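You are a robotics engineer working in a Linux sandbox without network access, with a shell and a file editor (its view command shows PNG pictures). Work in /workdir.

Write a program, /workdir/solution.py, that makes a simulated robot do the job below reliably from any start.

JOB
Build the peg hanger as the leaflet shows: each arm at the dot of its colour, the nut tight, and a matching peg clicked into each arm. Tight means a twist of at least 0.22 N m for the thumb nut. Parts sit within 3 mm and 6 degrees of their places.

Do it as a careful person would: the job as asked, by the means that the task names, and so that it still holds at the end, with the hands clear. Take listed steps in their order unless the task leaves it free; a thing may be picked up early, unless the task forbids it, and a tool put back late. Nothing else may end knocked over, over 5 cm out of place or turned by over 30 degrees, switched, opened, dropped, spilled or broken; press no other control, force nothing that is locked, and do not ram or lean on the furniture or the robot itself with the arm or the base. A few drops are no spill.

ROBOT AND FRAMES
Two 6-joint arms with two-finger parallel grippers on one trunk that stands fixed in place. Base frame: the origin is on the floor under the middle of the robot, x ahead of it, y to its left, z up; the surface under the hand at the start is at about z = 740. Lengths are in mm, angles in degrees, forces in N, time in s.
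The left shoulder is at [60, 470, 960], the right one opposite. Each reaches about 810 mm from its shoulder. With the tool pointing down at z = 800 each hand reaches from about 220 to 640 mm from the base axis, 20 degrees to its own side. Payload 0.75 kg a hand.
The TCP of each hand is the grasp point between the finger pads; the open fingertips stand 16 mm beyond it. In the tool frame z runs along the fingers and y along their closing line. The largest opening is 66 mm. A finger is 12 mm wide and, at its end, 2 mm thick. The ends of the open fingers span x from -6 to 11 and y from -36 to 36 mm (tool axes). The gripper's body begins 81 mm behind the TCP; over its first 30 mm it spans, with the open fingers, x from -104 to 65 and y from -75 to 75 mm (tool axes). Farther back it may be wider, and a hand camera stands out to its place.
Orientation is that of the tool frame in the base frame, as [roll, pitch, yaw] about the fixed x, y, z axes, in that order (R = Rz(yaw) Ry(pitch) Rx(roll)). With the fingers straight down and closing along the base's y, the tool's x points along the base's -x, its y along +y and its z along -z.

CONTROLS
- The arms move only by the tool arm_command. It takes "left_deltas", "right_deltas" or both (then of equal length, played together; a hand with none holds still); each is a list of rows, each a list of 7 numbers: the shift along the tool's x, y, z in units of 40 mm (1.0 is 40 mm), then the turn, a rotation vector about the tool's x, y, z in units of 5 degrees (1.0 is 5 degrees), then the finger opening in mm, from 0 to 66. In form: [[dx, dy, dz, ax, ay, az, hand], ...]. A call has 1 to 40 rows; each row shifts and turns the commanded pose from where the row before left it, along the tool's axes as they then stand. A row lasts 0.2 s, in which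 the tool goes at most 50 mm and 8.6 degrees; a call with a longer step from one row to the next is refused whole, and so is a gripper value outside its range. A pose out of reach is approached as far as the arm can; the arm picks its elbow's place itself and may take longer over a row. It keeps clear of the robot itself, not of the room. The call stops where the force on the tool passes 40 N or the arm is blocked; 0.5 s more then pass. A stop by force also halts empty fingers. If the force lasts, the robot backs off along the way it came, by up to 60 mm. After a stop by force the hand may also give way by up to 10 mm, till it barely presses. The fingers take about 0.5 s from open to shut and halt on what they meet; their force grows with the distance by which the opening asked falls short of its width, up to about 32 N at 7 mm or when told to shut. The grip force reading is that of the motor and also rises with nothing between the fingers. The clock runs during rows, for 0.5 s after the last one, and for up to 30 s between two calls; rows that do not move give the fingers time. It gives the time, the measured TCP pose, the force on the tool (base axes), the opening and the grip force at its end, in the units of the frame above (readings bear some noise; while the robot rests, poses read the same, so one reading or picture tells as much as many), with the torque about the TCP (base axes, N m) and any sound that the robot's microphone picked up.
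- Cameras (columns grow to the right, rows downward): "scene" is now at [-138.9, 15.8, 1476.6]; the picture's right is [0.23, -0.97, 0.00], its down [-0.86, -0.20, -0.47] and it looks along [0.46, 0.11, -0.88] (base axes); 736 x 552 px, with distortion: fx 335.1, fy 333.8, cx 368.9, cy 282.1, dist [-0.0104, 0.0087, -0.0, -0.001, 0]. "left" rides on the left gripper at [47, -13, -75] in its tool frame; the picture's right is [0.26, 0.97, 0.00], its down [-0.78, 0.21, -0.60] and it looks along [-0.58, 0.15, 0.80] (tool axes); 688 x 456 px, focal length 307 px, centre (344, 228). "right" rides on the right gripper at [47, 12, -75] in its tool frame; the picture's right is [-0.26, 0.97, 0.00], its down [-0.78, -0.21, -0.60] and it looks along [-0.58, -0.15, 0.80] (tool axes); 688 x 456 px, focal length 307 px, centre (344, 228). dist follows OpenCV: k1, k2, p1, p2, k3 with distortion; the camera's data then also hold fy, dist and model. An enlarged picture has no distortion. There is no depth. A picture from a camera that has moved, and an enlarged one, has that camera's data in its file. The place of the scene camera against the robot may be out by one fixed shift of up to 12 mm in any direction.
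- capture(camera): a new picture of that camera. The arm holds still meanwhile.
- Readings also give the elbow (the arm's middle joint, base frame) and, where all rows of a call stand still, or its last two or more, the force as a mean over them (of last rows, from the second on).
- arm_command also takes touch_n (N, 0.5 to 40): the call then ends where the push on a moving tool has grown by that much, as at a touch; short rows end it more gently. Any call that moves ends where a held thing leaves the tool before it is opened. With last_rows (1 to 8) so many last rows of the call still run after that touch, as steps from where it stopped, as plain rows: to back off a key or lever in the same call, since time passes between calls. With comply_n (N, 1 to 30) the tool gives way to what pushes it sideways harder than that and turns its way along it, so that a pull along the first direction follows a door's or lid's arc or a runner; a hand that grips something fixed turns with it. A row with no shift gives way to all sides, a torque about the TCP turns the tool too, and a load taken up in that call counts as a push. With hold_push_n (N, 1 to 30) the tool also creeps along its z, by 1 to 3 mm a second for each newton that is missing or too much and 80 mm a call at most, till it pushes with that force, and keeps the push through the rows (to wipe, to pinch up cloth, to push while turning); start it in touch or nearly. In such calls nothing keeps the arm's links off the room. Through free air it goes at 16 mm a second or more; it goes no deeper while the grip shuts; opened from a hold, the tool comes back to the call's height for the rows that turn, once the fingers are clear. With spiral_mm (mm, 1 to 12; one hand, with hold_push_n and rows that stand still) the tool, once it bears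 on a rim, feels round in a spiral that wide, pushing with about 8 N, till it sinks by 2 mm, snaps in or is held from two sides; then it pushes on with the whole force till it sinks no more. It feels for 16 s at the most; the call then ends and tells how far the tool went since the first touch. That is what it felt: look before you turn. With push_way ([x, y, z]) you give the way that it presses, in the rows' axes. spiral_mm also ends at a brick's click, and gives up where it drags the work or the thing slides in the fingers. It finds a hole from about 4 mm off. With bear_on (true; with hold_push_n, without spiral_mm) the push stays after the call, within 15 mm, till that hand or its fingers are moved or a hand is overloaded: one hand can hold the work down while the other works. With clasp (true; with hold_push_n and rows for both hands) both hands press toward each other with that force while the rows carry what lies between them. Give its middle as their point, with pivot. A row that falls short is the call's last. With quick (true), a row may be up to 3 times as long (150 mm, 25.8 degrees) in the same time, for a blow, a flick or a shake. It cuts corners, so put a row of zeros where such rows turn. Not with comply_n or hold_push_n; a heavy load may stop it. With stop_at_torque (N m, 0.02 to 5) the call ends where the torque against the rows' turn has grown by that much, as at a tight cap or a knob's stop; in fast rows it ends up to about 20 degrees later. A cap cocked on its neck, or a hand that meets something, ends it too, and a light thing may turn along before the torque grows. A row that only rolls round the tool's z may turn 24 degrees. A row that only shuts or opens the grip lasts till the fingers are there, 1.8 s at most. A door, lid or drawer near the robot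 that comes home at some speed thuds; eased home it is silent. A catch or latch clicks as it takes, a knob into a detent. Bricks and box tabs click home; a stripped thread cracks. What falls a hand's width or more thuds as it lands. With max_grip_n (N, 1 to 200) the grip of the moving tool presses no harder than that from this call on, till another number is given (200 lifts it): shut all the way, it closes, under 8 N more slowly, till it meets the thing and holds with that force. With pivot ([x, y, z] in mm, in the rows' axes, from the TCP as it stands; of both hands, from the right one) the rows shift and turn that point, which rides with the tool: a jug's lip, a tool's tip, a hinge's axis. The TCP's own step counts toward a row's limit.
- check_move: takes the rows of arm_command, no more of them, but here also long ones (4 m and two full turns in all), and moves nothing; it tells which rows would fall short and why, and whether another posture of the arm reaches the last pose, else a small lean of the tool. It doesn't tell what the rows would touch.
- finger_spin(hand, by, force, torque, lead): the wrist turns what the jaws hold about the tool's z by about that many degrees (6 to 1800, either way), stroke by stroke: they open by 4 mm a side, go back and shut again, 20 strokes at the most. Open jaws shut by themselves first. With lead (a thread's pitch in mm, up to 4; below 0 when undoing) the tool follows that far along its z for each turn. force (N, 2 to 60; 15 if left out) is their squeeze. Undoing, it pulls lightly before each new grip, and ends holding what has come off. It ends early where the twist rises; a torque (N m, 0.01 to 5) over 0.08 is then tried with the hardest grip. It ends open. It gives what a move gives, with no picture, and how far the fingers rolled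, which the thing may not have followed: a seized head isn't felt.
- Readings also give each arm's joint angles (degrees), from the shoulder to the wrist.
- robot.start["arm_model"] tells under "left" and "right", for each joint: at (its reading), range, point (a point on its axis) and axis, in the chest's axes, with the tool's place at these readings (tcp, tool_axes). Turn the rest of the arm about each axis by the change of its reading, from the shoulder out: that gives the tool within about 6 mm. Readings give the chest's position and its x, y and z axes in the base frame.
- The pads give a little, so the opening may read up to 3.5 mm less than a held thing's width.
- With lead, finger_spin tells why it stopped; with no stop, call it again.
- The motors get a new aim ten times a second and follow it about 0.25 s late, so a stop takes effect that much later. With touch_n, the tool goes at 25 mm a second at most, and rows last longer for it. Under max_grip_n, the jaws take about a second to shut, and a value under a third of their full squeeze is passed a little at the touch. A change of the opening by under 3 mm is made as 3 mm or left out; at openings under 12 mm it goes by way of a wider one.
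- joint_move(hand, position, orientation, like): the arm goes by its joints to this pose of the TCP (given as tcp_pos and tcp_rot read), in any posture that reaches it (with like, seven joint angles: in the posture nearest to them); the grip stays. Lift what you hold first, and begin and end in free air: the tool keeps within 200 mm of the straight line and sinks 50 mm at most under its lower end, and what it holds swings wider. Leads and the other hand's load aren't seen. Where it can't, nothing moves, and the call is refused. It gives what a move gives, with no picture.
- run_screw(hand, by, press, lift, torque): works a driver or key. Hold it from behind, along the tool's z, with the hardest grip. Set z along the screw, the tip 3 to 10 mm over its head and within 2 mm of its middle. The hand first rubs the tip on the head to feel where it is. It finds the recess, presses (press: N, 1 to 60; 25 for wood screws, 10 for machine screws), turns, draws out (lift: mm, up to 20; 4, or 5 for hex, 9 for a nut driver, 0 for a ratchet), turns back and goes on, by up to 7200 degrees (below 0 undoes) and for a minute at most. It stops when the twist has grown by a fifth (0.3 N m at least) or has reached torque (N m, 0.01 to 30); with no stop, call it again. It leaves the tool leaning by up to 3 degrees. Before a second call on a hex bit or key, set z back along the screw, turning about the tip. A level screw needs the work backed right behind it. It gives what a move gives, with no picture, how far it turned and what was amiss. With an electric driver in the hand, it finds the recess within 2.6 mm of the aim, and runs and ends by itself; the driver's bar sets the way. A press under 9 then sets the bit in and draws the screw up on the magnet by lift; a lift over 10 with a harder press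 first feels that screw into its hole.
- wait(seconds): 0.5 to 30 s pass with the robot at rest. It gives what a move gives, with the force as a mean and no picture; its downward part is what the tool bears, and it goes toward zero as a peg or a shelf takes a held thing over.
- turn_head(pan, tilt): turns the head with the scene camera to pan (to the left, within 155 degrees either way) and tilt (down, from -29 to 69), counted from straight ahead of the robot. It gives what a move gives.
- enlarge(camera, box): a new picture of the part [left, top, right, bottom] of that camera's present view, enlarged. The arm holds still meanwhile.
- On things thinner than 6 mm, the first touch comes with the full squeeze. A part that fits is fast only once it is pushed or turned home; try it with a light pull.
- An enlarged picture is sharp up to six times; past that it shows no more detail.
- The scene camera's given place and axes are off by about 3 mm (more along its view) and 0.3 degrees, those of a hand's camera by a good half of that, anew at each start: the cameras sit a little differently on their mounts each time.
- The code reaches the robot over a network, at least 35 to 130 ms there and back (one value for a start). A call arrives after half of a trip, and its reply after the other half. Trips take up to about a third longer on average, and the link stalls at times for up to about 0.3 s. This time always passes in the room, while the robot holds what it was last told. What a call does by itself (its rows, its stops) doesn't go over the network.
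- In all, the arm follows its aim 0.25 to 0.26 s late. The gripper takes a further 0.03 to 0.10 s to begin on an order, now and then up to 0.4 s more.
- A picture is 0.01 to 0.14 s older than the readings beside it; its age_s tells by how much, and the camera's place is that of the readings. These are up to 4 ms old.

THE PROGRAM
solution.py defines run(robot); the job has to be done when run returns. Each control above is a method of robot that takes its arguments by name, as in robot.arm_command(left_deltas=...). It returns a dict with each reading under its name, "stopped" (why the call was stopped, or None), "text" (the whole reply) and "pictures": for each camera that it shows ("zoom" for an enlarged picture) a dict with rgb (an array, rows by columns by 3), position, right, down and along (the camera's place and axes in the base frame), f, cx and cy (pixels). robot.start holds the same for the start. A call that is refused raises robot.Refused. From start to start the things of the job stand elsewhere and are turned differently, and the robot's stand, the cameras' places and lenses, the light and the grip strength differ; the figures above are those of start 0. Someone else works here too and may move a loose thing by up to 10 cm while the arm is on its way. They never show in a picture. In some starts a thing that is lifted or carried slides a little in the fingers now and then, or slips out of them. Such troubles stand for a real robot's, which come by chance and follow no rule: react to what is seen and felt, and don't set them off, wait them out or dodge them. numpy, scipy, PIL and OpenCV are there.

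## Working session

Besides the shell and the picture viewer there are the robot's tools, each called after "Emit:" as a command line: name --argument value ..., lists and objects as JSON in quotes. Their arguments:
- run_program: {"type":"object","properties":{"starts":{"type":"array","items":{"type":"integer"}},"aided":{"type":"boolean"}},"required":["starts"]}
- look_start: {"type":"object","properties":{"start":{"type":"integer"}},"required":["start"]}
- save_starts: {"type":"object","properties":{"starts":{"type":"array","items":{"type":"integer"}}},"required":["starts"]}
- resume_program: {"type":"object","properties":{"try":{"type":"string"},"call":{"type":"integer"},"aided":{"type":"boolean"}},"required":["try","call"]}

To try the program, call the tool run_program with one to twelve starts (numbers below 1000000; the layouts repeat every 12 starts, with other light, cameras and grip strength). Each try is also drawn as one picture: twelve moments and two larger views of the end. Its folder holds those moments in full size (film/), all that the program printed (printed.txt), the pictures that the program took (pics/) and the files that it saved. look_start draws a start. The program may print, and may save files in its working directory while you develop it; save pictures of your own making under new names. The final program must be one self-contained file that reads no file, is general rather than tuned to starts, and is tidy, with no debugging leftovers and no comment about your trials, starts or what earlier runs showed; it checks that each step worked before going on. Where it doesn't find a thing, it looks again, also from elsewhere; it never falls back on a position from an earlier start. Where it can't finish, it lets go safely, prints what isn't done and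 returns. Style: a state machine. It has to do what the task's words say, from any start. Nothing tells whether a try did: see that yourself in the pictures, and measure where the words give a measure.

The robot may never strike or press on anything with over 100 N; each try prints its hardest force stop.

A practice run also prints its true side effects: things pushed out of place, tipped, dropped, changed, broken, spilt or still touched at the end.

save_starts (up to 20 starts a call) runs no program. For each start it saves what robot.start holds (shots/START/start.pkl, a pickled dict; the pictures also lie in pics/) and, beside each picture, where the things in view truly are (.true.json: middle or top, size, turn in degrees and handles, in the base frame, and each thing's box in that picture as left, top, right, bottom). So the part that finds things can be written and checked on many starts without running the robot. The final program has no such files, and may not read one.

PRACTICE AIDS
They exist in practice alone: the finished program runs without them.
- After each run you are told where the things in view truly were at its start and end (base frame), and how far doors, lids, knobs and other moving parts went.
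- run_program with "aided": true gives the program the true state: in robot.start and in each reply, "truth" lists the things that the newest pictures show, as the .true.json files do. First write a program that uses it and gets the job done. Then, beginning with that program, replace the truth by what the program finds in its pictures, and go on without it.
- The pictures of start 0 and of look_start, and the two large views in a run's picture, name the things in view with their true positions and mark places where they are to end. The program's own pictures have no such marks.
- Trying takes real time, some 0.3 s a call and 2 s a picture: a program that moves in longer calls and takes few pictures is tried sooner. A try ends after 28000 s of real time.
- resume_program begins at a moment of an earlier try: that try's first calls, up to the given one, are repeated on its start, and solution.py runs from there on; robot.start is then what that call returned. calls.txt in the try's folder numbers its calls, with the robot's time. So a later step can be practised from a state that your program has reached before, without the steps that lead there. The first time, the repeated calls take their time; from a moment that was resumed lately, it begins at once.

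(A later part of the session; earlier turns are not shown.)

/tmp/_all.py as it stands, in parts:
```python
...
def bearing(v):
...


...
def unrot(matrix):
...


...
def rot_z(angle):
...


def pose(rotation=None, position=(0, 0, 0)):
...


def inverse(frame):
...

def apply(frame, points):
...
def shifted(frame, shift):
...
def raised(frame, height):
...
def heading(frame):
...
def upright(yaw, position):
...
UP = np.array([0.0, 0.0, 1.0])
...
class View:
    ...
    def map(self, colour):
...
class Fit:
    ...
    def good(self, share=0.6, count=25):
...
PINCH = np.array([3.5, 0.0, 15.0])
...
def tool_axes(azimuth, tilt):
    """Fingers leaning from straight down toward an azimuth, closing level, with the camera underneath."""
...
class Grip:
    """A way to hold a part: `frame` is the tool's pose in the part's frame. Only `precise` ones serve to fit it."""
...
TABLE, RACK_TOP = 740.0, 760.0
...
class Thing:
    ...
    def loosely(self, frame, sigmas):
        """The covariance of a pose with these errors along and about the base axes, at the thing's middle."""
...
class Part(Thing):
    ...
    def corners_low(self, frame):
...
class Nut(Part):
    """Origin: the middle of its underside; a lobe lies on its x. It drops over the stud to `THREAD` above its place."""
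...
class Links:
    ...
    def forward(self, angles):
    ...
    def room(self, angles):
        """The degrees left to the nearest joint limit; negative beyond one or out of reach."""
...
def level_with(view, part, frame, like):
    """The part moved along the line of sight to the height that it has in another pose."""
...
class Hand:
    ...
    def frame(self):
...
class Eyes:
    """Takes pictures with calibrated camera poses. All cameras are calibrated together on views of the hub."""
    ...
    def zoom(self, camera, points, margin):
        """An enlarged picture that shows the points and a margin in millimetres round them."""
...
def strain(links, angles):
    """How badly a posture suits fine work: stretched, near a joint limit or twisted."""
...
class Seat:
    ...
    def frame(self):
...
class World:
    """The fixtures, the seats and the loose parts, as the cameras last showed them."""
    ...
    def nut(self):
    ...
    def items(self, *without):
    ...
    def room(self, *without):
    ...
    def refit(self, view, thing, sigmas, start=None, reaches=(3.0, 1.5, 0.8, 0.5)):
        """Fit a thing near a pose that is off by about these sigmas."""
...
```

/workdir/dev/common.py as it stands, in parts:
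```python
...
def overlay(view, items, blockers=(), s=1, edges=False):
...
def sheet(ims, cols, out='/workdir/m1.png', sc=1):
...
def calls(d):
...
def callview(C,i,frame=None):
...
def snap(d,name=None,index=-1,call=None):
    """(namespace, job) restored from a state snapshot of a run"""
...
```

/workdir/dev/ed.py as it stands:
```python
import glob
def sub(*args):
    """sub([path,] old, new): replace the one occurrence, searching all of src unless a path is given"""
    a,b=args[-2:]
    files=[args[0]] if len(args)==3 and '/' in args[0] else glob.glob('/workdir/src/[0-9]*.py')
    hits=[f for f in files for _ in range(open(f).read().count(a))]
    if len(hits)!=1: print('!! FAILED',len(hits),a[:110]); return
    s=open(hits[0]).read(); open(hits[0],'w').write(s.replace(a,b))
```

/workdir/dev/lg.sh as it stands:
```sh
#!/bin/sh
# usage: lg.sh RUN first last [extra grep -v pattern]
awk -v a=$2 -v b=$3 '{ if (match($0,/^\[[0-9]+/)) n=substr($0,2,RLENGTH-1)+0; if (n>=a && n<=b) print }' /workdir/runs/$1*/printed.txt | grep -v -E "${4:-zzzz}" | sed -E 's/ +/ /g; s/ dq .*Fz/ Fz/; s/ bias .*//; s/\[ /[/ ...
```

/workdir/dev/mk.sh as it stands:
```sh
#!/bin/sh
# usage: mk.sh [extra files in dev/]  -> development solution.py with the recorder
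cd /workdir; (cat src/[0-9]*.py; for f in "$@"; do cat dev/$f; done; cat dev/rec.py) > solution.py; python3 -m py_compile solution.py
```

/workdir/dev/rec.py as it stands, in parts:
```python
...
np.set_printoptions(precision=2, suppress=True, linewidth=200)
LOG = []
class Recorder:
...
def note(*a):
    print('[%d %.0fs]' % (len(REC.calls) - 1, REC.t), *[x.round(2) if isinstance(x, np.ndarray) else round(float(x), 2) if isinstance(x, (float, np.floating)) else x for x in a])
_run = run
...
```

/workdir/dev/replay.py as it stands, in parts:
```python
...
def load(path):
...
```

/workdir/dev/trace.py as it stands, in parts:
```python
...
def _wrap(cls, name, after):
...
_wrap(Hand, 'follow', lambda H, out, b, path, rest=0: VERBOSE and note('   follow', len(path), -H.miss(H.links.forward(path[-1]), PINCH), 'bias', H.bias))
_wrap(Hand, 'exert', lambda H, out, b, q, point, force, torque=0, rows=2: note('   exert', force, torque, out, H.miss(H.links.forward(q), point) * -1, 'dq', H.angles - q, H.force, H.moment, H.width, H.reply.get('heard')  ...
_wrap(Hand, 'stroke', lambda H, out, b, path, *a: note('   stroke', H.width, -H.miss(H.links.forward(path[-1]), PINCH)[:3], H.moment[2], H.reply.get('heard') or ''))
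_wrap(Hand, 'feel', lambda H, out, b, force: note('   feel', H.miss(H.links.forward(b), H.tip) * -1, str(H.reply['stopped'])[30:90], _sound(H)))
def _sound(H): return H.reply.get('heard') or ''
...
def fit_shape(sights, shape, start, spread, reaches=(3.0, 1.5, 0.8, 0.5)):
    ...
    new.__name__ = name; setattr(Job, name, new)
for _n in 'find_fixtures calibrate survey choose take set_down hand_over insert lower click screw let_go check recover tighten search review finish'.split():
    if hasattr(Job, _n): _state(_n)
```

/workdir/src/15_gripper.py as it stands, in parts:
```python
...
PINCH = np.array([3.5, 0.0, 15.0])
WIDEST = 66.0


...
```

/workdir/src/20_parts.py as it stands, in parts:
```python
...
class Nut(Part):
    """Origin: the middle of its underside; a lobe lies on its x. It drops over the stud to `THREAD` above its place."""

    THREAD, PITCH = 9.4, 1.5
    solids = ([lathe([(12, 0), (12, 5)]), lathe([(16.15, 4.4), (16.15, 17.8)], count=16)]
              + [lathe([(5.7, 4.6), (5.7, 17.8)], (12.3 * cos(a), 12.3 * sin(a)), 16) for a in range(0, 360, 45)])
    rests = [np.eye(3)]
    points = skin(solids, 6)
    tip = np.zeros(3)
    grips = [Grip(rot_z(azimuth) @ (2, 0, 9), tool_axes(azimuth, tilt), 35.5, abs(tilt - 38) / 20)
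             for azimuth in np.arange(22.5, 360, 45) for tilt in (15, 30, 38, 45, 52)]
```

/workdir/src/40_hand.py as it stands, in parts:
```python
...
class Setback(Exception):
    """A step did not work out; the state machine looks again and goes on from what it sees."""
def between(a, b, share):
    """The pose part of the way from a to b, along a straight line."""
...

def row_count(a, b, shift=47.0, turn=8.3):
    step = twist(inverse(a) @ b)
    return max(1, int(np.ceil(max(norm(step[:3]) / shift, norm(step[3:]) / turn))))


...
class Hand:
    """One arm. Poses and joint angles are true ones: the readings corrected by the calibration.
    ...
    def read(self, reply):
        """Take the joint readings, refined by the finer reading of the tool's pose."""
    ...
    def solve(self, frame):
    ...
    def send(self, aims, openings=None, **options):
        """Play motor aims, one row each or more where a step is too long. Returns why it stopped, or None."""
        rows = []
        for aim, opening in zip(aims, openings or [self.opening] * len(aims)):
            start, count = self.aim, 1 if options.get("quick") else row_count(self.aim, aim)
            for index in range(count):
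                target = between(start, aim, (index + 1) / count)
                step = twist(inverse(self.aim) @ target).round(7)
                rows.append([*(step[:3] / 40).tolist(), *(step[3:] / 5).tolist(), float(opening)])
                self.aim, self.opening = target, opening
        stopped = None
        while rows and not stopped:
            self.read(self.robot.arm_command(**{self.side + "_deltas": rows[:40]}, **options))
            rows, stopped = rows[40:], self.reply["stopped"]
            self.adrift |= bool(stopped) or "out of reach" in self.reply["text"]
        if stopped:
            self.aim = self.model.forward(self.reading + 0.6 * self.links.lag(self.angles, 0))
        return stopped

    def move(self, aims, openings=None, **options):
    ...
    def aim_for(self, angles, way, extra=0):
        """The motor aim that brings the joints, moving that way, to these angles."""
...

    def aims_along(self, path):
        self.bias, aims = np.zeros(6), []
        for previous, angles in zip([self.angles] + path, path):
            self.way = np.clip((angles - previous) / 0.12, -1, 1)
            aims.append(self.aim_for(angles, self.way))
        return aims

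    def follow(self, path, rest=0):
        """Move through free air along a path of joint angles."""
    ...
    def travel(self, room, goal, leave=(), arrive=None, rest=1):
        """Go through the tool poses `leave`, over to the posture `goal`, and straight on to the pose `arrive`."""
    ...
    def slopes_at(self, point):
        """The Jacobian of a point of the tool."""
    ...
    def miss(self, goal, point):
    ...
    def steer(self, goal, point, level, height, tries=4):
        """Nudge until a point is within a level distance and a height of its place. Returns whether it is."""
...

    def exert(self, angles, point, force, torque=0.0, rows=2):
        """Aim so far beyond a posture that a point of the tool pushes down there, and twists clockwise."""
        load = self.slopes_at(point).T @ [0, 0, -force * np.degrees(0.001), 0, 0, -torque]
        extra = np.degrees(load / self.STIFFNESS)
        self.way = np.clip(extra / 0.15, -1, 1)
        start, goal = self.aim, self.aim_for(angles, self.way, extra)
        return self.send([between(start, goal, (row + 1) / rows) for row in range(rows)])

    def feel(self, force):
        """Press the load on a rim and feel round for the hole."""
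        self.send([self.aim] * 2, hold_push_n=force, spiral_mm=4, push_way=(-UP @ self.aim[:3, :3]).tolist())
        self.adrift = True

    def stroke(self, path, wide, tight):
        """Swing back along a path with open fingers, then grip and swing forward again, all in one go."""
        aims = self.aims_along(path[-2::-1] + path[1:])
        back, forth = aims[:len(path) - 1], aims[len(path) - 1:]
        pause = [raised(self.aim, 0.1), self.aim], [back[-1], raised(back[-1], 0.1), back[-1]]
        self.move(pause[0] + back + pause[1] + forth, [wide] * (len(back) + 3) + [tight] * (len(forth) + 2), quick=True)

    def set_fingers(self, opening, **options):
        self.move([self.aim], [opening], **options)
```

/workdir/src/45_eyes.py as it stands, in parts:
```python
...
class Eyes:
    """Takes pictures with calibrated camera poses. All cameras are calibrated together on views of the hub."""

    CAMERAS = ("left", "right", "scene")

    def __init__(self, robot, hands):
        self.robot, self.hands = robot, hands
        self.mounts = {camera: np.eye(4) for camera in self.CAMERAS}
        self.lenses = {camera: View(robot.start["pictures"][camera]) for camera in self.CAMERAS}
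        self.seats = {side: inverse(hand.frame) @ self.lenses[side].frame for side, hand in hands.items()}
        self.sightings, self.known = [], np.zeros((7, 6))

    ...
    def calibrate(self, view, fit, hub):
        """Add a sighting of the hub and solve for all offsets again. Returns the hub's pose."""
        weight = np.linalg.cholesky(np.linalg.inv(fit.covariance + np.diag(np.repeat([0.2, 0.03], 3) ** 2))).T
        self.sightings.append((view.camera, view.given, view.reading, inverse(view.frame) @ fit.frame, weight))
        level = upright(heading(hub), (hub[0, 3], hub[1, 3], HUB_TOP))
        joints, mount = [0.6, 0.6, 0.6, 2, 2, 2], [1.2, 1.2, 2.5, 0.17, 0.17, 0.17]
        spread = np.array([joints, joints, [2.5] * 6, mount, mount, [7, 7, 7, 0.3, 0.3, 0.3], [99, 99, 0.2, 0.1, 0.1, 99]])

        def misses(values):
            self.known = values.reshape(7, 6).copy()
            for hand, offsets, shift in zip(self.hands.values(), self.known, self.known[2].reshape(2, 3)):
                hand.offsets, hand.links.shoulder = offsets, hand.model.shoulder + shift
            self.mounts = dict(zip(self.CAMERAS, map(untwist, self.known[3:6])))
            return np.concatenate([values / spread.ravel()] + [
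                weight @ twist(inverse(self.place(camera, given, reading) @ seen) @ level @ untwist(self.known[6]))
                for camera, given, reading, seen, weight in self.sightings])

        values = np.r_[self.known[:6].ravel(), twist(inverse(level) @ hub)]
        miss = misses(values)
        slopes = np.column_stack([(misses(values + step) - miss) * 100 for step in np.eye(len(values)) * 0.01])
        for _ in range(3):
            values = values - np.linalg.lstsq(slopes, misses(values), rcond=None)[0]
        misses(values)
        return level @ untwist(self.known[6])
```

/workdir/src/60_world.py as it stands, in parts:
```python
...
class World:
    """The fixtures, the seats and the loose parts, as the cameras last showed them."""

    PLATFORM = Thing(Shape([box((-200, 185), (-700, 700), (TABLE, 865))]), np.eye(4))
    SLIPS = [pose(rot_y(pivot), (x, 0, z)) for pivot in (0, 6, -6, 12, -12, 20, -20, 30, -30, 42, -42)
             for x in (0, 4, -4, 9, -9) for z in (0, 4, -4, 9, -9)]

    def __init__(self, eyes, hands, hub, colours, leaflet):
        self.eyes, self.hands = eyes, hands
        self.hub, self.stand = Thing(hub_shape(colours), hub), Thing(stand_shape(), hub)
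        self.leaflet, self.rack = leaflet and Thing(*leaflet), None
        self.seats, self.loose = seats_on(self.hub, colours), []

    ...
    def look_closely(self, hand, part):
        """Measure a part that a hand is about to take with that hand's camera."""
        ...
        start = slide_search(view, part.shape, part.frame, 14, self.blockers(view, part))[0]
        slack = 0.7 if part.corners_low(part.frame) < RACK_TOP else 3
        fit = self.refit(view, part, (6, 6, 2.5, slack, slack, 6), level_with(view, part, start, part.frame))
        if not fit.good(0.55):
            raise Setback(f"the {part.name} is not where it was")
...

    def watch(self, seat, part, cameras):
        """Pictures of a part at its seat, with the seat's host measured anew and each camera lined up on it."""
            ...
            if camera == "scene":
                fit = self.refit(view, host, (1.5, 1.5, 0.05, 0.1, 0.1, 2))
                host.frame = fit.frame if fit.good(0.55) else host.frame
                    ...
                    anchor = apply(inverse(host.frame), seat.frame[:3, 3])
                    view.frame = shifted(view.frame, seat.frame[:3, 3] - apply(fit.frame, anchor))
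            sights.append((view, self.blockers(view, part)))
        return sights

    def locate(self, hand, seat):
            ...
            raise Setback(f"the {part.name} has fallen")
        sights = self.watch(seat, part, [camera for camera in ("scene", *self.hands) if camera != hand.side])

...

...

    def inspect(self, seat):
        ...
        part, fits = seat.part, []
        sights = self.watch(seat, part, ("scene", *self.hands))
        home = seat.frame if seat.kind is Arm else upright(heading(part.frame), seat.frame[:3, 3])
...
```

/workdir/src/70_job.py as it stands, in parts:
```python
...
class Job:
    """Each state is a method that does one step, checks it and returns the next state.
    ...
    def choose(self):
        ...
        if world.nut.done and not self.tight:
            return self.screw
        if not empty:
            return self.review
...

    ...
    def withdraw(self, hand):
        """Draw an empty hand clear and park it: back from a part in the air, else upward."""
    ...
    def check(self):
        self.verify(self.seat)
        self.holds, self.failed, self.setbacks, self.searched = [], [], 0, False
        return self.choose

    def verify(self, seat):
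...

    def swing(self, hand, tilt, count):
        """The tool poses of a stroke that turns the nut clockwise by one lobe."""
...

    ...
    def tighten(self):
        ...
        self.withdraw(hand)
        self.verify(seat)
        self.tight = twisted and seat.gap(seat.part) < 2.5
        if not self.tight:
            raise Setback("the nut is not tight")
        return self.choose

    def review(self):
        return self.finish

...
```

View /workdir/m1.png

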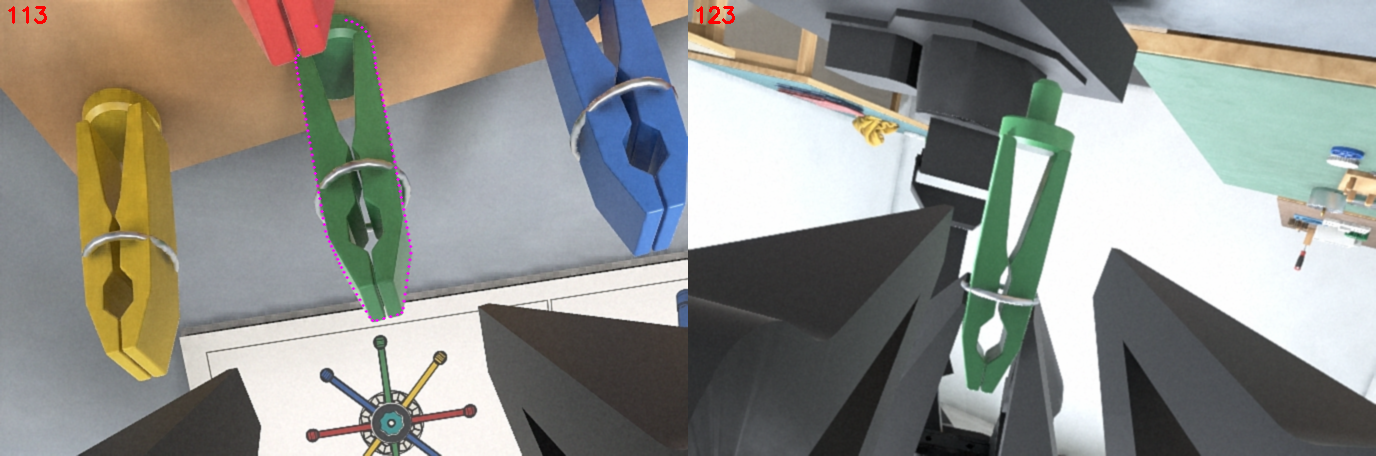

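```bash
cd /workdir/dev; cat replay.py | head -40; cat > v25.py <<'E'
from common import *
d=glob.glob('/workdir/runs/026*')[0]; C=calls(d); L=pickle.load(open(d+'/log.pkl','rb'))
os.system('sh mk.sh trace.py')
ns,job,l=snap('026','take',-1); W=job.world
f=[x for x in L if x['kind']=='fit' and x['call']==113][0]
v=callview(C,113,f['cam']); v.camera='right'
part=job.part
bl=W.items(W.leaflet,part)
print('prior',part.frame[:3,3],'start',f['prior'][:3,3],'fit',f['frame'][:3,3],unrot(f['frame'][:3,:3]))
ims=[]
for sig,re in (((6,6,2.5,.7,.7,6),(3,1.5,.8,.5)),((6,6,1,.4,.4,4),(3,1.5,.8,.5)),((6,6,2.5,.7,.7,6),(3,3,1.5,1.5,.8,.5)),((6,6,1,.4,.4,4),(3,3,1.5,1.5,.8,.5))):
    ft=fit_shape([(v,bl)],part.shape,f['prior'],part.loosely(f['prior'],sig),re); print(ft.share,ft.frame[:3,3],unrot(ft.frame[:3,:3]))
    ims.append(overlay(v,[(part.shape,ft.frame)],bl)[:400,150:550])
ims.append(overlay(v,[p.item for p in W.loose])[:400,150:550]);ims.append(cv2.cvtColor((v.map('green')*255).astype(np.uint8),cv2.COLOR_GRAY2BGR)[:400,150:550])
sheet(ims,3)
E
python3 v25.py
```

```text
from common import *
class Done(BaseException): pass
class Replay:
    class Refused(Exception): pass
    def __init__(s,d,stop=None):
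        s.C=calls(d); s.start=unpack(s.C[0][2]); s.calls=[0]; s.t=0; s.stop=stop or len(s.C)
    def __getattr__(s,name):
        def call(**kw):
            i=len(s.calls)
            if i>=s.stop: raise Done()
            n,k,rep=s.C[i]; s.calls.append(0)
            if n!=name: print('DIVERGED at',i,n,name); raise Done()
            if isinstance(rep,str): raise s.Refused(rep)
            s.t=rep.get('time_s',s.t); return unpack(rep)
        return call
def load(path):
    ns={'__name__':'solution'}; exec(compile(open(path).read(),path,'exec'),ns); return ns
prior [ 640.66 -182.45  760.  ] start [ 640.3  -180.52  760.  ] fit [ 644.17 -180.63  758.55] [-0.07 -0.22 99.86]
0.6917254837243292 [ 644.17 -180.63  758.55] [-0.07 -0.22 99.86]
0.7022088624115632 [ 641.64 -180.81  760.2 ] [-0.    0.04 97.86]
0.7112831843145617 [ 641.65 -180.81  760.22] [-0.04  0.03 97.86]
0.7023067086992844 [ 641.67 -180.81  760.19] [-0.02  0.05 97.89]
```

View /workdir/m1.png

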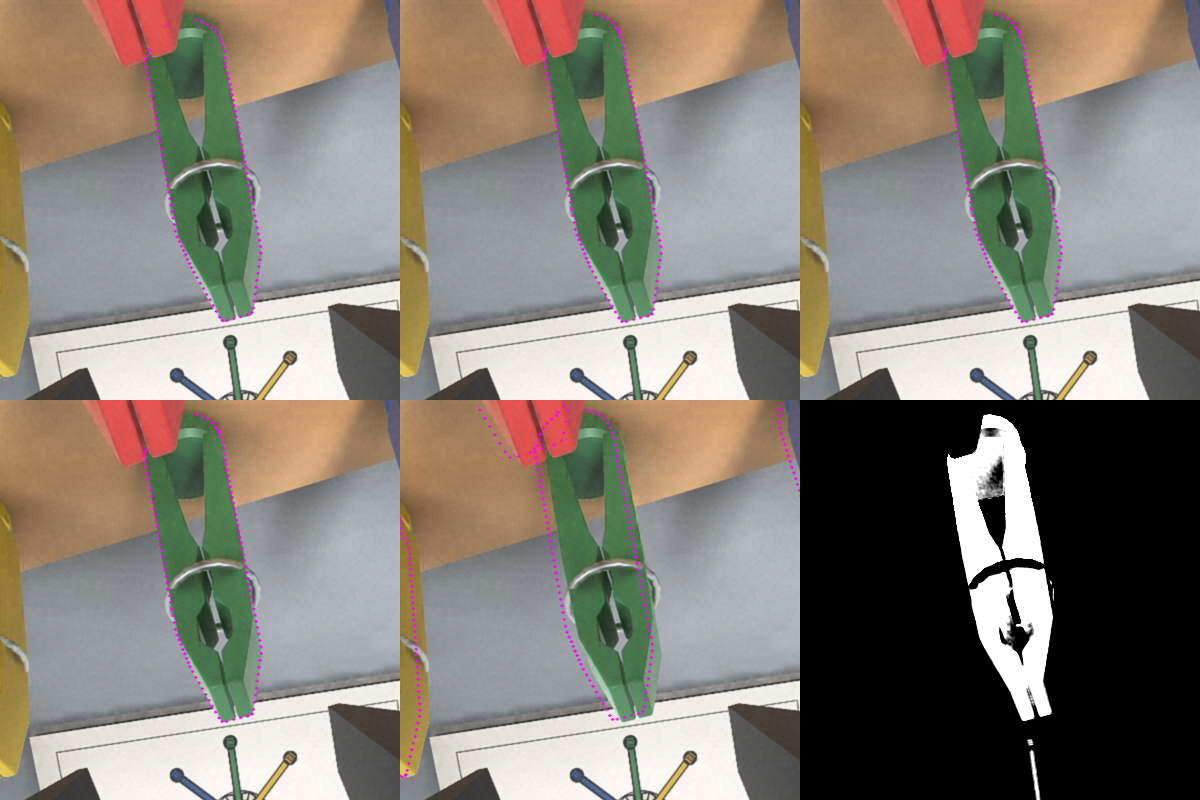

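```bash
cd /workdir/dev; cp -r ../src ../src_v2; python3 - <<'E'
from ed import sub
import re
s=open('/workdir/src/40_hand.py').read()
a=s.index('    def stroke(self'); b=s.index('    def set_fingers')
s=s[:a]+s[b:]
a=s.index('    def exert(self'); b=s.index('    def feel(self')
s=s[:a]+'''    def give(self, point, force):
        """How far the joints yield while a point of the tool pushes down with a force."""
        return np.degrees(-force * np.degrees(0.001) * self.slopes_at(point)[2] / self.STIFFNESS)

    def exert(self, angles, point, force):
        """Aim so far beyond a posture that a point of the tool pushes down there. Returns why it stopped, or None."""
        extra = self.give(point, force)
        self.way = np.clip(extra / 0.15, -1, 1)
        goal = self.aim_for(angles, self.way, extra)
        return self.send([between(self.aim, goal, 0.5), goal])

'''+s[b:]
s=s.replace('1 if options.get("quick") else row_count','row_count')
s=s.replace('''    def aims_along(self, path):''','''    def aims_along(self, path, extra=0):''').replace('aims.append(self.aim_for(angles, self.way))','aims.append(self.aim_for(angles, self.way, extra))')
open('/workdir/src/40_hand.py','w').write(s)
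s=open('/workdir/src/70_job.py').read()
a=s.index('    def swing(self'); b=s.index('    def review(self')
s=s[:a]+'''    def stroke(self, hand, tilt):
        """The tool poses of a stroke that turns the nut clockwise by one lobe."""
        middle = self.world.nut.part.frame[:3, 3]
        azimuths = bearing(middle - hand.links.shoulder) + np.linspace(22.5, -22.5, 8)
        return np.array([upright(azimuth, middle) @ Grip((1, 0, 10), tool_axes(0, tilt), 0, 0).frame for azimuth in azimuths])

    def turner(self):
        """The hand and the tilt of its fingers that suit the strokes best."""
        def effort(way):
            return strain(way[0].links, way[0].links.solve(self.stroke(*way))).max() + abs(way[1] - 38) / 30

        return min(itertools.product(self.hands.values(), range(26, 55, 4)), key=effort)

    def spin(self):
        """Run the nut down with a fingertip that circles on its top."""
        (hand, tilt), seat = self.turner(), self.world.nut
        gap, top = seat.gap(seat.part), seat.frame[:3, 3] + Nut.HEIGHT * UP
        azimuth = bearing(top - hand.links.shoulder)
        axes = tool_axes(azimuth, tilt)
        tools = [pose(axes, top + rot_z(azimuth - 360 * turns) @ (11, 0, max(gap - Nut.PITCH * turns, 0)) - axes @ FINGERTIP)
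                 for turns in np.arange(0, gap / Nut.PITCH + 1, 1 / 12)]
        hand.opening = 0
        hand.travel(self.world.room(), hand.solve(raised(tools[0], 30)), arrive=raised(tools[0], 8))
        hand.steer(raised(tools[0], 2), FINGERTIP, 1.0, 1.5)
        hand.exert(hand.solve(tools[0]), FINGERTIP, 3)
        hand.move(hand.aims_along([hand.solve(tool) for tool in tools], hand.give(FINGERTIP, 6)))
        self.withdraw(hand)
        self.verify(seat)
        return self.spin if 1.5 < seat.gap(seat.part) < gap - 1.5 else self.tighten

    def tighten(self):
        """Turn the nut stroke by stroke, in small steps, until the wrist feels twice the twist that is asked."""
        (hand, tilt), seat = self.turner(), self.world.nut
        tools, twisted = self.stroke(hand, tilt), False
        hand.opening = 54
        hand.travel(self.world.room(), hand.solve(raised(tools[0], 30)), arrive=tools[0])
        for _ in range(16):
            hand.steer(tools[0], PINCH, 1.5, 1.5, 2)
            hand.set_fingers(0)
            if hand.width < 30:
                raise Setback(f"the {hand.side} hand missed the nut")
            for aim in hand.aims_along([hand.solve(tool) for tool in tools[1:]]):
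                hand.move([aim])
                twisted = hand.moment[2] > self.TWIST
                if twisted:
                    break
            hand.set_fingers(54)
            if twisted:
                break
            hand.follow([hand.solve(tool) for tool in tools[-2::-1]])
        self.withdraw(hand)
        self.verify(seat)
        self.tight = twisted and seat.gap(seat.part) < 2.5
        if not self.tight:
            raise Setback("the nut is not tight")
        return self.check

'''+s[b:]
open('/workdir/src/70_job.py','w').write(s)
sub('            return self.screw\n','            return self.spin\n')
sub('    THREAD, PITCH = 9.4, 1.5','    HEIGHT, THREAD, PITCH = 18.0, 9.4, 1.5')
sub('WIDEST = 66.0\n','FINGERTIP = np.array([8.5, 0.0, 16.3])\nWIDEST = 66.0\n')
sub('''        self.verify(seat)
        self.tight = twisted and seat.gap(seat.part) < 2.5
        if not self.tight:
            raise Setback("the nut is not tight")
        return self.check
''','''        self.world.realign()
        self.verify(seat)
        self.tight = twisted and seat.gap(seat.part) < 2.5
        if not self.tight:
            raise Setback("the nut is not tight")
        return self.choose
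''')
sub('''        self.verify(self.seat)
        self.holds, self.failed''','''        if self.seat.kind is Peg:
            self.world.realign()
        self.verify(self.seat)
        self.holds, self.failed''')
sub('''        slack = 0.7 if part.corners_low(part.frame) < RACK_TOP else 3
        fit = self.refit(view, part, (6, 6, 2.5, slack, slack, 6), level_with(view, part, start, part.frame))
''','''        if part.corners_low(part.frame) < RACK_TOP:
            sigmas = (6, 6, 1 if isinstance(part, Peg) else 2.5, 0.6, 0.6, 6)
            fit = self.refit(view, part, sigmas, level_with(view, part, start, part.frame))
        else:
            fit = self.refit(view, part, (3, 3, 3, 4, 4, 4), start)
''')
sub('''    def watch(self, seat, part, cameras):''','''    def realign(self):
        """Measure the seated arms again: they have play in their slots, and so has the hub in the stand."""
        view = self.eyes.zoom("scene", self.stand.corners, 0)
        for seat in self.seats:
            if seat.kind is Peg:
                arm = seat.host
                starts = [self.hub.frame @ pose(rot_z(yaw)) @ inverse(self.hub.frame) @ arm.frame for yaw in (0, 3, -3, 6, -6)]
                fit = max((self.refit(view, arm, self.PLAY, start) for start in starts), key=lambda fit: fit.share)
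                arm.frame = fit.frame if fit.good(0.55) else arm.frame
                if seat.done:
                    seat.part.frame = upright(heading(seat.part.frame), seat.frame[:3, 3])

    def watch(self, seat, part, cameras):''')
sub('fit = self.refit(view, host, (1.5, 1.5, 0.05, 0.1, 0.1, 2))','fit = self.refit(view, host, self.PLAY)')
sub('''    SLIPS = [''','''    PLAY = (1.5, 1.5, 0.05, 0.1, 0.1, 2)
    SLIPS = [''')
sub('''                    view.frame = shifted(view.frame, seat.frame[:3, 3] - apply(fit.frame, anchor))
''','''                    view.frame = shifted(view.frame, seat.frame[:3, 3] - apply(fit.frame, anchor))
                elif self.hands[camera].load:
                    continue
''')
sub('''        sights = self.watch(seat, part, [camera for camera in ("scene", *self.hands) if camera != hand.side])''','''        sights = self.watch(seat, part, [camera for camera in Eyes.CAMERAS if camera != hand.side or seat.kind is Peg])''')
sub('''    CAMERAS = ("left", "right", "scene")''','''    CAMERAS = ("scene", "left", "right")''')
sub('''spread = np.array([joints, joints, [2.5] * 6, mount, mount, [7, 7, 7, 0.3, 0.3, 0.3], [99''','''spread = np.array([joints, joints, [2.5] * 6, [7, 7, 7, 0.3, 0.3, 0.3], mount, mount, [99''')
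sub('''self.watch(seat, part, ("scene", *self.hands))''','''self.watch(seat, part, Eyes.CAMERAS)''')
T='/workdir/dev/trace.py'
sub(T,"\n_wrap(Hand, 'stroke', lambda H, out, b, path, *a: note('   stroke', H.width, -H.miss(H.links.forward(path[-1]), PINCH)[:3], H.moment[2], H.reply.get('heard') or ''))","")
sub(T,"force, torque=0, rows=2: note('   exert', force, torque, out,","force: note('   exert', force, out,")
sub(T,"click screw let_go","click spin let_go")
sub(T,"_wrap(Hand, 'feel',","_wrap(Hand, 'move', lambda H, out, b, aims, *a, **k: len(aims) == 1 and H.width > 30 and H.opening == 0 and H.load is None and note('   turn', H.width, H.moment[2], H.reply.get('heard') or ''))\n_wrap(Hand, 'feel',")
sub('/workdir/dev/rec.py',"print('[%d %.0fs]' % (len(REC.calls) - 1, REC.t)","print('[%d %.0fs %.0fr]' % (len(REC.calls) - 1, REC.t, _time.time() - _T0)")
sub('/workdir/dev/rec.py',"LOG = []","LOG = []; _T0 = _time.time()")
E
cat > x10.py <<'E'

Hand.sounds = ''
Job.tight = False
def PATCH(job):
    job.world.realign = lambda: None
    del job.world.realign
World.realign = lambda self: None
def STOP(job, name):
    return name == 'choose' and job.tight or name == 'recover'
E
python3 mkres.py 021_start3 16 let_go x10.py
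```

```text
021_start3 resume with call 87 mark
```

Emit:
resume_program --try "021_start3" --call 87

```text
start 3: the program ran to its end; ended at 348 s after 201 calls; force stops 0; side effects: none; picture: runs/027_start3/film.png
truly, at the start (base frame, mm): hanger arm middle [583.0, 184.0, 749.0], turned -2.0 degrees; hanger arm middle [361.0, 14.0, 749.0], turned 28.0 degrees; hanger arm middle [269.0, 269.0, 749.0], turned -166.0 degrees; hanger arm middle [495.0, 293.0, 749.0], turned -5.0 degrees; hanger arm middle [459.0, 234.0, 749.0], turned 1.0 degrees; hanger arm middle [742.0, 320.0, 749.0], turned -141.0 degrees; hanger arm middle [522.0, 95.0, 749.0], turned -24.0 degrees; hanger arm middle [366.0, 127.0, 749.0], turned 8.0 degrees; clamping disc middle [371.0, -255.0, 744.0], turned 102.0 degrees; swivel peg middle [536.0, -281.0, 785.0], turned -89.0 degrees; swivel peg middle [593.0, -328.0, 785.0], turned -89.0 degrees; swivel peg middle [534.0, -185.0, 785.0], turned -89.0 degrees; swivel peg middle [591.0, -232.0, 785.0], turned -89.0 degrees; swivel peg middle [590.0, -184.0, 785.0], turned -89.0 degrees; swivel peg middle [535.0, -233.0, 785.0], turned -89.0 degrees; swivel peg middle [592.0, -280.0, 785.0], turned -89.0 degrees
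truly, at the end (base frame, mm): hanger arm middle [583.0, 184.0, 749.0], turned -2.0 degrees; hanger arm middle [361.0, 14.0, 749.0], turned 28.0 degrees; hanger arm middle [269.0, 269.0, 749.0], turned -166.0 degrees; hanger arm middle [495.0, 293.0, 749.0], turned -5.0 degrees; hanger arm middle [459.0, 234.0, 749.0], turned 1.0 degrees; hanger arm middle [742.0, 320.0, 749.0], turned -141.0 degrees; hanger arm middle [522.0, 95.0, 749.0], turned -24.0 degrees; hanger arm middle [366.0, 127.0, 749.0], turned 8.0 degrees; clamping disc middle [519.0, -49.0, 837.0], turned 104.0 degrees; swivel peg middle [536.0, -281.0, 785.0], turned -89.0 degrees; swivel peg middle [593.0, -328.0, 785.0], turned -89.0 degrees; swivel peg middle [534.0, -185.0, 785.0], turned -89.0 degrees; swivel peg middle [591.0, -232.0, 785.0], turned -89.0 degrees; swivel peg middle [590.0, -184.0, 785.0], turned -89.0 degrees; swivel peg middle [535.0, -233.0, 785.0], turned -89.0 degrees; swivel peg middle [592.0, -280.0, 785.0], turned -89.0 degrees
14s 613r]    turn 34.6 0.06 
[170 315s 616r]    turn 34.6 0.06 
[171 315s 619r]    turn 34.6 0.11 
[172 317s 624r]    fingers 54 53.5 [-0.46 -0.46 -0.38 -0.31  0.17 -0.05]  0.07
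[173 319s 628r]    follow 7 [-2.39 -1.11  0.03 -0.14 -0.14 -0.17] bias [-0.17  0.55 -1.    0.19  0.6  -0.19]
[174 320s 629r]    nudge [-0.86 -1.38 -0.33 -0.08  0.27  0.04] dq [-0.27  0.42 -0.76  0.3   0.82 -0.29] way [-1  1 -1  1  1 -1] bias [-0.05  0.66 -1.17  0.08  0.29 -0.07] Fz 0.8 
[175 321s 631r]    nudge [ 0.01  1.04  0.86  0.15 -0.18  0.18] dq [ 0.16  0.13 -0.3   0.1  -0.3  -0.21] way [ 1  1 -1  1 -1 -1] bias [-0.09  0.58 -0.87  0.06  0.04  0.05] Fz 1.0 
[176 322s 635r]    turn 34.3 0.12 
[176 322s 635r]    fingers 0 34.3 [ 0.41  0.83  0.21  0.08 -0.11  0.11]  0.12
[177 323s 638r]    turn 34.3 0.1 
[178 324s 641r]    turn 34.3 0.1 
[179 325s 644r]    turn 34.3 0.04 
[180 326s 647r]    turn 34.3 0.03 
[181 326s 650r]    turn 34.3 0.06 
[182 327s 653r]    turn 34.3 0.1 
[183 328s 655r]    turn 34.3 0.14 
[184 330s 661r]    fingers 54 54.2 [-0.39 -0.52 -0.38 -0.26  0.18 -0.13]  0.04
[185 332s 664r]    follow 7 [-2.61 -1.82  0.05 -0.1  -0.29 -0.13] bias [-0.13  0.71 -1.35 -0.03  0.86  0.19]
[186 332s 666r]    nudge [-0.35 -0.52  0.09 -0.01  0.3   0.06] dq [-0.22  0.73 -1.46  0.07  1.26  0.18] way [-1  1 -1  1  1  1] bias [-0.03  0.67 -1.14 -0.07  0.32  0.13] Fz 0.2 
[187 334s 670r]    turn 34.6 0.04 
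[187 334s 670r]    fingers 0 34.6 [0.91 0.7  0.98 0.1  0.02 0.14]  0.04
[188 335s 673r]    turn 34.6 0.06 
[189 335s 676r]    turn 34.6 0.06 
[190 336s 679r]    turn 34.6 0.06 
[191 337s 682r]    turn 34.6 -0.04 
[192 338s 685r]    turn 34.6 0.09 
[193 339s 689r]    turn 34.6 0.1 
[194 339s 692r]    turn 34.6 0.13 
[195 341s 697r]    fingers 54 53.5 [-0.51 -0.46 -0.43 -0.36  0.15  0.02]  0.02
[196 343s 701r]    follow 7 [-1.8  -2.69  0.32 -0.37 -0.03 -0.24] bias [-0.04  0.6  -0.91  0.58  0.29 -0.5 ]
[197 347s 706r]    follow 14 [-1.43  1.41 -3.6  -0.63  0.72  0.05] bias [-0.62 -0.01 -0.17  0.91  0.57 -0.86]
[199 347s 708r]    fit s dark 192 0.68 80 [-1.19  0.88  0.    0.01 -0.02 -0.03]
[200 347s 709r]    fit l dark 192 0.26 33 [ 0.9  -1.51 -1.19 -0.02  0.1  -0.02]
[201 347s 710r]    fit r dark 192 0.82 106 [ 0.36  1.21 -0.38  0.1   0.15  0.01]
[201 347s 710r]    fit s+l+r teal 336 0.78 189 [-1.41 -0.27 -3.05 -0.06 -0.01  6.71]
[201 347s 710r]    inspected True teal nut gap 6.14 off 0.78 turn [ 0.58  1.41 21.22]
Setback: the nut is not tight
[201 347s 710r] == recover
real time 710
```

```bash
cd /workdir; sh dev/lg.sh 027 0 400 'fit s |fit l |fit r '
```

```text
[0 0s 0r] == let_go
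[1 122s 7r] fingers 46.5 46.9 [-0.68 0.22 -0.33 0.05 0.24 0.11] -0.16
[2 126s 13r] follow 14 [-1.24 0.43 -4.53 -0.35 0.49 -0.08]
[3 127s 14r] == check
[6 127s 18r] fit s+l+r teal 336 0.73 192 [0.11 -0.15 -0.09 0.74 1.46 0.3 ]
[6 127s 18r] inspected True teal nut gap 9.18 off 0.63 turn [0.73 1.54 0.36]
[6 127s 18r] == choose
[6 127s 18r] == spin
[7 130s 24r] follow 12 [-0.29 -2.25 1.51 0.16 -0.22 0.19]
[8 131s 26r] nudge [-0.71 -1.18 -2.37 0.01 0.14 -0.23] Fz 3.1 
[9 132s 28r] nudge [-0.55 -0.15 -2.46 0.02 -0.15 -0.18] Fz 2.3 
[10 133s 31r] nudge [0.85 0.33 -0.23 0.1 -0.2 -0.08] Fz -0.7 
[11 134s 33r] exert 3 None [-1.15 -0.36 -0.64 -0.35 0.4 -0.04] dq [0.06 0.07 -0.23 -0.12 0.7 0.19] [6.8 5. 6.8] [-0.02 0.11 -0.04] 0.0 
[15 156s 119r] follow 14 [-0.44 -0.47 -5.67 -0.34 0.7 0.03]
[19 157s 124r] fit s+l+r teal 336 0.7 166 [-0.2 1.19 -0.04 -0.36 0.02 14.02]
[19 157s 124r] inspected True teal nut gap 9.16 off 0.73 turn [0.56 1.46 14.47]
[19 157s 124r] == tighten
[20 161s 131r] follow 13 [0.09 -1.07 0.93 -0.15 -0.33 0. ]
[21 162s 136r] turn 34.6 0.09 
[21 162s 136r] fingers 0 34.6 [-0.44 0.62 -0.39 0.25 0.06 0.1 ] 0.09
[22 163s 139r] turn 34.6 0.08 
[23 164s 142r] turn 34.6 0.06 
[24 165s 145r] turn 34.6 0.05 
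[25 166s 149r] turn 34.6 0.02 
[26 166s 152r] turn 34.6 0.07 
[27 167s 156r] turn 34.6 0.08 
[28 168s 159r] turn 34.6 0.13 
[29 170s 164r] fingers 54 53.9 [-0.27 -1.07 -0.28 -0.44 0.18 -0.1 ] 0.11
[30 172s 168r] follow 7 [-0.67 -1.88 0.2 -0. -0.05 -0.06]
[31 172s 170r] nudge [-0.42 0.32 0.44 -0.1 -0.09 -0.03] Fz 0.5 
[32 174s 175r] turn 34.3 0.13 
[32 174s 175r] fingers 0 34.3 [0.02 0.63 -0.11 -0.06 0.1 0.4 ] 0.13
[33 175s 179r] turn 34.3 0.1 
[34 176s 183r] turn 34.3 0.08 
[35 176s 186r] turn 34.3 0.04 
[36 177s 189r] turn 34.3 0.04 
[37 178s 192r] turn 34.3 0.07 
[38 179s 195r] turn 34.3 0.05 
[39 180s 199r] turn 34.3 0.11 
[40 181s 204r] fingers 54 54.2 [-0.57 -0.51 -0.56 -0.32 0.21 -0.08] 0.07
[41 183s 207r] follow 7 [-0.72 -2.2 0.25 -0.03 -0.41 -0.06]
[42 184s 209r] nudge [-0.48 0.77 0.67 -0.05 0.42 -0.04] Fz -0.3 
[43 185s 211r] turn 34.6 -0.08 
[43 185s 211r] fingers 0 34.6 [0.19 0.09 0.11 -0.18 0.02 -0.15] -0.08
[44 186s 214r] turn 34.6 0.09 
[45 187s 217r] turn 34.6 0.06 
[46 187s 220r] turn 34.6 0.06 
[47 188s 223r] turn 34.6 0.06 
[48 189s 226r] turn 34.6 0.1 
[49 190s 229r] turn 34.6 0.13 
[50 190s 231r] turn 34.6 0.06 
[51 192s 236r] fingers 54 53.5 [-0.39 -0.49 -0.26 -0.3 0.18 -0.11] 0.13
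[52 194s 239r] follow 7 [-1.25 -1.47 0.24 -0.27 -0.07 -0.2 ]
[53 195s 240r] nudge [-0.48 0.39 0.95 0.01 0.01 0.06] Fz 1.5 
[54 196s 245r] turn 34.6 -0.08 
[54 196s 245r] fingers 0 34.6 [0.47 -0.08 0.47 0.11 0.08 -0.01] -0.08
[55 197s 249r] turn 34.6 0.15 
[56 198s 252r] turn 34.6 0.09 
[57 199s 255r] turn 34.6 0.02 
[58 200s 258r] turn 34.3 0.02 
[59 201s 261r] turn 34.3 0.05 
[60 201s 264r] turn 34.3 0.08 
[61 202s 267r] turn 34.3 0.09 
[62 204s 273r] fingers 54 54.2 [-0.41 -0.54 -0.36 -0.33 0.17 -0.08] 0.08
[63 206s 276r] follow 7 [-0.65 -0.93 0.12 -0.25 -0.2 0.01]
[64 207s 278r] turn 34.6 -0.07 
[64 207s 278r] fingers 0 34.6 [-0.01 0.37 0.61 0.45 0.22 0.2 ] -0.07
[65 208s 281r] turn 34.6 0.1 
[66 208s 284r] turn 34.6 0.08 
[67 209s 287r] turn 34.6 0.05 
[68 210s 290r] turn 34.6 0.03 
[69 211s 293r] turn 34.6 0.07 
[70 212s 296r] turn 34.6 0.1 
[71 212s 299r] turn 34.6 0.07 
[72 214s 303r] fingers 54 53.5 [-0.53 -0.53 -0.46 -0.33 0.21 -0.04] 0.12
[73 216s 307r] follow 7 [-1.37 -1.51 -0.2 -0.19 -0.03 -0.09]
[74 217s 308r] nudge [-0.53 0.03 0.38 -0.03 0.04 0.13] Fz 0.8 
[75 218s 310r] turn 34.6 0.1 
[75 218s 310r] fingers 0 34.6 [0.19 0.54 -0.28 0.09 -0.07 0.21] 0.1
[76 219s 313r] turn 34.6 0.1 
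[77 220s 316r] turn 34.6 0.12 
[78 220s 318r] turn 34.6 0.05 
[79 221s 321r] turn 34.6 0.02 
[80 222s 324r] turn 34.6 0.05 
[81 223s 327r] turn 34.6 0.09 
[82 223s 330r] turn 34.6 0.09 
[83 225s 336r] fingers 54 53.5 [-0.4 -0.39 -0.44 -0.38 0.21 -0.04] 0.09
[84 227s 339r] follow 7 [-1.07 -2.25 -0.48 -0.28 -0.22 -0.07]
[85 228s 341r] nudge [-0.26 0.15 0.38 -0.07 0.05 0.29] Fz 1.1 
[86 229s 343r] turn 34.6 0.12 
[86 229s 343r] fingers 0 34.6 [0.86 0.02 0.52 0.2 -0.06 -0.21] 0.12
[87 230s 347r] turn 34.6 0.11 
[88 231s 350r] turn 34.6 0.06 
[89 231s 353r] turn 34.6 0.04 
[90 232s 356r] turn 34.6 0.04 
[91 233s 359r] turn 34.6 0.04 
[92 234s 362r] turn 34.6 0.09 
[93 234s 365r] turn 34.6 0.1 
[94 236s 371r] fingers 54 53.5 [-0.52 -0.58 -0.43 -0.26 0.24 -0.16] 0.05
[95 238s 375r] follow 7 [-0.99 -2.05 0.11 -0.19 -0.1 -0.34]
[96 239s 376r] nudge [-0.3 -0.68 -0.38 -0.03 -0.13 0.02] Fz 0.5 
[97 241s 381r] turn 34.6 -0.07 
[97 241s 381r] fingers 0 34.6 [0.01 0.29 0.38 0.09 0.27 0.17] -0.07
[98 241s 384r] turn 34.6 0.12 
[99 242s 387r] turn 34.6 0.06 
[100 243s 390r] turn 34.6 0.04 
[101 244s 393r] turn 34.6 0.05 
[102 244s 396r] turn 34.6 0.07 
[103 245s 399r] turn 34.6 0.07 
[104 246s 401r] turn 34.6 0.14 
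[105 248s 407r] fingers 54 54.6 [-0.49 -0.57 -0.38 -0.25 0.18 -0.12] 0.06
[106 250s 410r] follow 7 [-1.32 -2.01 -0.32 -0.27 0.04 -0.1 ]
[107 250s 411r] nudge [-0.64 -0.53 0.34 -0.07 0. 0.01] Fz 1.9 
[108 252s 414r] turn 34.6 0.01 
[108 252s 414r] fingers 0 34.6 [0.13 0.45 -0.01 0.09 -0.02 0.09] 0.01
[109 252s 417r] turn 34.6 0.09 
[110 253s 420r] turn 34.6 0.06 
[111 254s 424r] turn 34.6 0.04 
[112 255s 427r] turn 34.6 0.04 
[113 256s 431r] turn 34.6 0.03 
[114 256s 434r] turn 34.6 0.1 
[115 257s 437r] turn 34.6 0.08 
[116 259s 442r] fingers 54 53.5 [-0.51 -0.37 -0.45 -0.39 0.19 -0.1 ] 0.07
[117 261s 445r] follow 7 [-0.89 -1.96 -0.13 -0.13 -0.17 -0.3 ]
[118 262s 447r] nudge [-0.72 0.41 0.28 -0.19 0.2 0.37] Fz 1.1 
[119 263s 452r] turn 34.6 0.01 
[119 263s 452r] fingers 0 34.6 [0.36 0.38 0.3 0.24 -0.01 0.13] 0.01
[120 264s 455r] turn 34.6 0.1 
[121 265s 458r] turn 34.6 0.04 
[122 265s 461r] turn 34.6 0.05 
[123 266s 464r] turn 34.6 0.08 
[124 267s 468r] turn 34.6 0.05 
[125 268s 471r] turn 34.6 0.1 
[126 268s 474r] turn 34.6 0.08 
[127 270s 479r] fingers 54 53.5 [-0.46 -0.63 -0.33 -0.27 0.19 -0.14] 0.12
[128 272s 482r] follow 7 [-2.2 -2.35 0.22 -0.28 0. -0.11]
[129 273s 484r] nudge [-0.09 -0.36 0.01 -0.02 -0.02 0.12] Fz 1.2 
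[130 274s 489r] turn 34.6 0.17 
[130 274s 489r] fingers 0 34.6 [0.44 0.91 0.91 0.2 -0.01 0.15] 0.17
[131 275s 492r] turn 34.6 0.14 
[132 276s 496r] turn 34.6 0.09 
[133 277s 499r] turn 34.6 0.02 
[134 278s 502r] turn 34.6 0.04 
[135 278s 505r] turn 34.6 0.05 
[136 279s 509r] turn 34.6 0.04 
[137 280s 512r] turn 34.6 0.07 
[138 282s 518r] fingers 54 53.5 [-0.54 -0.42 -0.34 -0.31 0.14 -0. ] 0.05
[139 284s 521r] follow 7 [-1.16 -2.27 0.82 -0.11 0.08 -0.17]
[140 285s 522r] nudge [-1.64 1.39 0.91 -0.19 0.12 0.27] Fz 1.3 
[141 285s 524r] nudge [1.35 -1.02 -0.29 -0.12 0.08 -0.02] Fz 1.6 
[142 287s 528r] turn 34.6 -0.17 
[142 287s 528r] fingers 0 34.6 [0.37 1.77 0.76 0.23 -0.35 0.04] -0.17
[143 288s 531r] turn 34.6 0.09 
[144 288s 533r] turn 34.6 0.08 
[145 289s 536r] turn 34.6 0.02 
[146 290s 539r] turn 34.6 0.08 
[147 291s 543r] turn 34.6 0.07 
[148 292s 546r] turn 34.6 0.13 
[149 292s 549r] turn 34.6 0.09 
[150 294s 555r] fingers 54 53.5 [-0.57 -0.46 -0.37 -0.28 0.16 -0.07] 0.12
[151 296s 558r] follow 7 [-1.37 -1.7 -0.07 -0.13 0.02 -0.28]
[152 297s 559r] nudge [-0.87 0.1 0.82 -0.18 0.05 0.2 ] Fz 0.2 
[153 298s 564r] turn 34.6 -0.11 
[153 298s 564r] fingers 0 34.6 [0.12 0.05 0.07 -0.02 0.07 0.1 ] -0.11
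[154 299s 566r] turn 34.6 0.03 
[155 300s 569r] turn 34.6 0.07 
[156 301s 572r] turn 34.6 0.07 
[157 302s 575r] turn 34.6 -0.02 
[158 302s 577r] turn 34.6 0.06 
[159 303s 580r] turn 34.6 0.07 
[160 304s 584r] turn 34.6 0.11 
[161 306s 589r] fingers 54 54.6 [-0.53 -0.61 -0.44 -0.2 0.23 -0.17] 0.07
[162 308s 593r] follow 7 [-2.27 -1.81 0.15 -0.05 -0.08 -0.02]
[163 309s 594r] nudge [0.17 -0.72 0.27 -0.16 0.18 0.25] Fz 0.2 
[164 310s 598r] turn 34.6 0.09 
[164 310s 598r] fingers 0 34.6 [0.27 0.47 -0.1 -0.11 -0.1 -0.03] 0.09
[165 311s 601r] turn 34.6 0.06 
[166 312s 604r] turn 34.6 0.07 
[167 312s 607r] turn 34.6 0.05 
[168 313s 610r] turn 34.6 0.02 
[169 314s 613r] turn 34.6 0.06 
[170 315s 616r] turn 34.6 0.06 
[171 315s 619r] turn 34.6 0.11 
[172 317s 624r] fingers 54 53.5 [-0.46 -0.46 -0.38 -0.31 0.17 -0.05] 0.07
[173 319s 628r] follow 7 [-2.39 -1.11 0.03 -0.14 -0.14 -0.17]
[174 320s 629r] nudge [-0.86 -1.38 -0.33 -0.08 0.27 0.04] Fz 0.8 
[175 321s 631r] nudge [0.01 1.04 0.86 0.15 -0.18 0.18] Fz 1.0 
[176 322s 635r] turn 34.3 0.12 
[176 322s 635r] fingers 0 34.3 [0.41 0.83 0.21 0.08 -0.11 0.11] 0.12
[177 323s 638r] turn 34.3 0.1 
[178 324s 641r] turn 34.3 0.1 
[179 325s 644r] turn 34.3 0.04 
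[180 326s 647r] turn 34.3 0.03 
[181 326s 650r] turn 34.3 0.06 
[182 327s 653r] turn 34.3 0.1 
[183 328s 655r] turn 34.3 0.14 
[184 330s 661r] fingers 54 54.2 [-0.39 -0.52 -0.38 -0.26 0.18 -0.13] 0.04
[185 332s 664r] follow 7 [-2.61 -1.82 0.05 -0.1 -0.29 -0.13]
[186 332s 666r] nudge [-0.35 -0.52 0.09 -0.01 0.3 0.06] Fz 0.2 
[187 334s 670r] turn 34.6 0.04 
[187 334s 670r] fingers 0 34.6 [0.91 0.7 0.98 0.1 0.02 0.14] 0.04
[188 335s 673r] turn 34.6 0.06 
[189 335s 676r] turn 34.6 0.06 
[190 336s 679r] turn 34.6 0.06 
[191 337s 682r] turn 34.6 -0.04 
[192 338s 685r] turn 34.6 0.09 
[193 339s 689r] turn 34.6 0.1 
[194 339s 692r] turn 34.6 0.13 
[195 341s 697r] fingers 54 53.5 [-0.51 -0.46 -0.43 -0.36 0.15 0.02] 0.02
[196 343s 701r] follow 7 [-1.8 -2.69 0.32 -0.37 -0.03 -0.24]
[197 347s 706r] follow 14 [-1.43 1.41 -3.6 -0.63 0.72 0.05]
[201 347s 710r] fit s+l+r teal 336 0.78 189 [-1.41 -0.27 -3.05 -0.06 -0.01 6.71]
[201 347s 710r] inspected True teal nut gap 6.14 off 0.78 turn [0.58 1.41 21.22]
Setback: the nut is not tight
[201 347s 710r] == recover
real time 710
```

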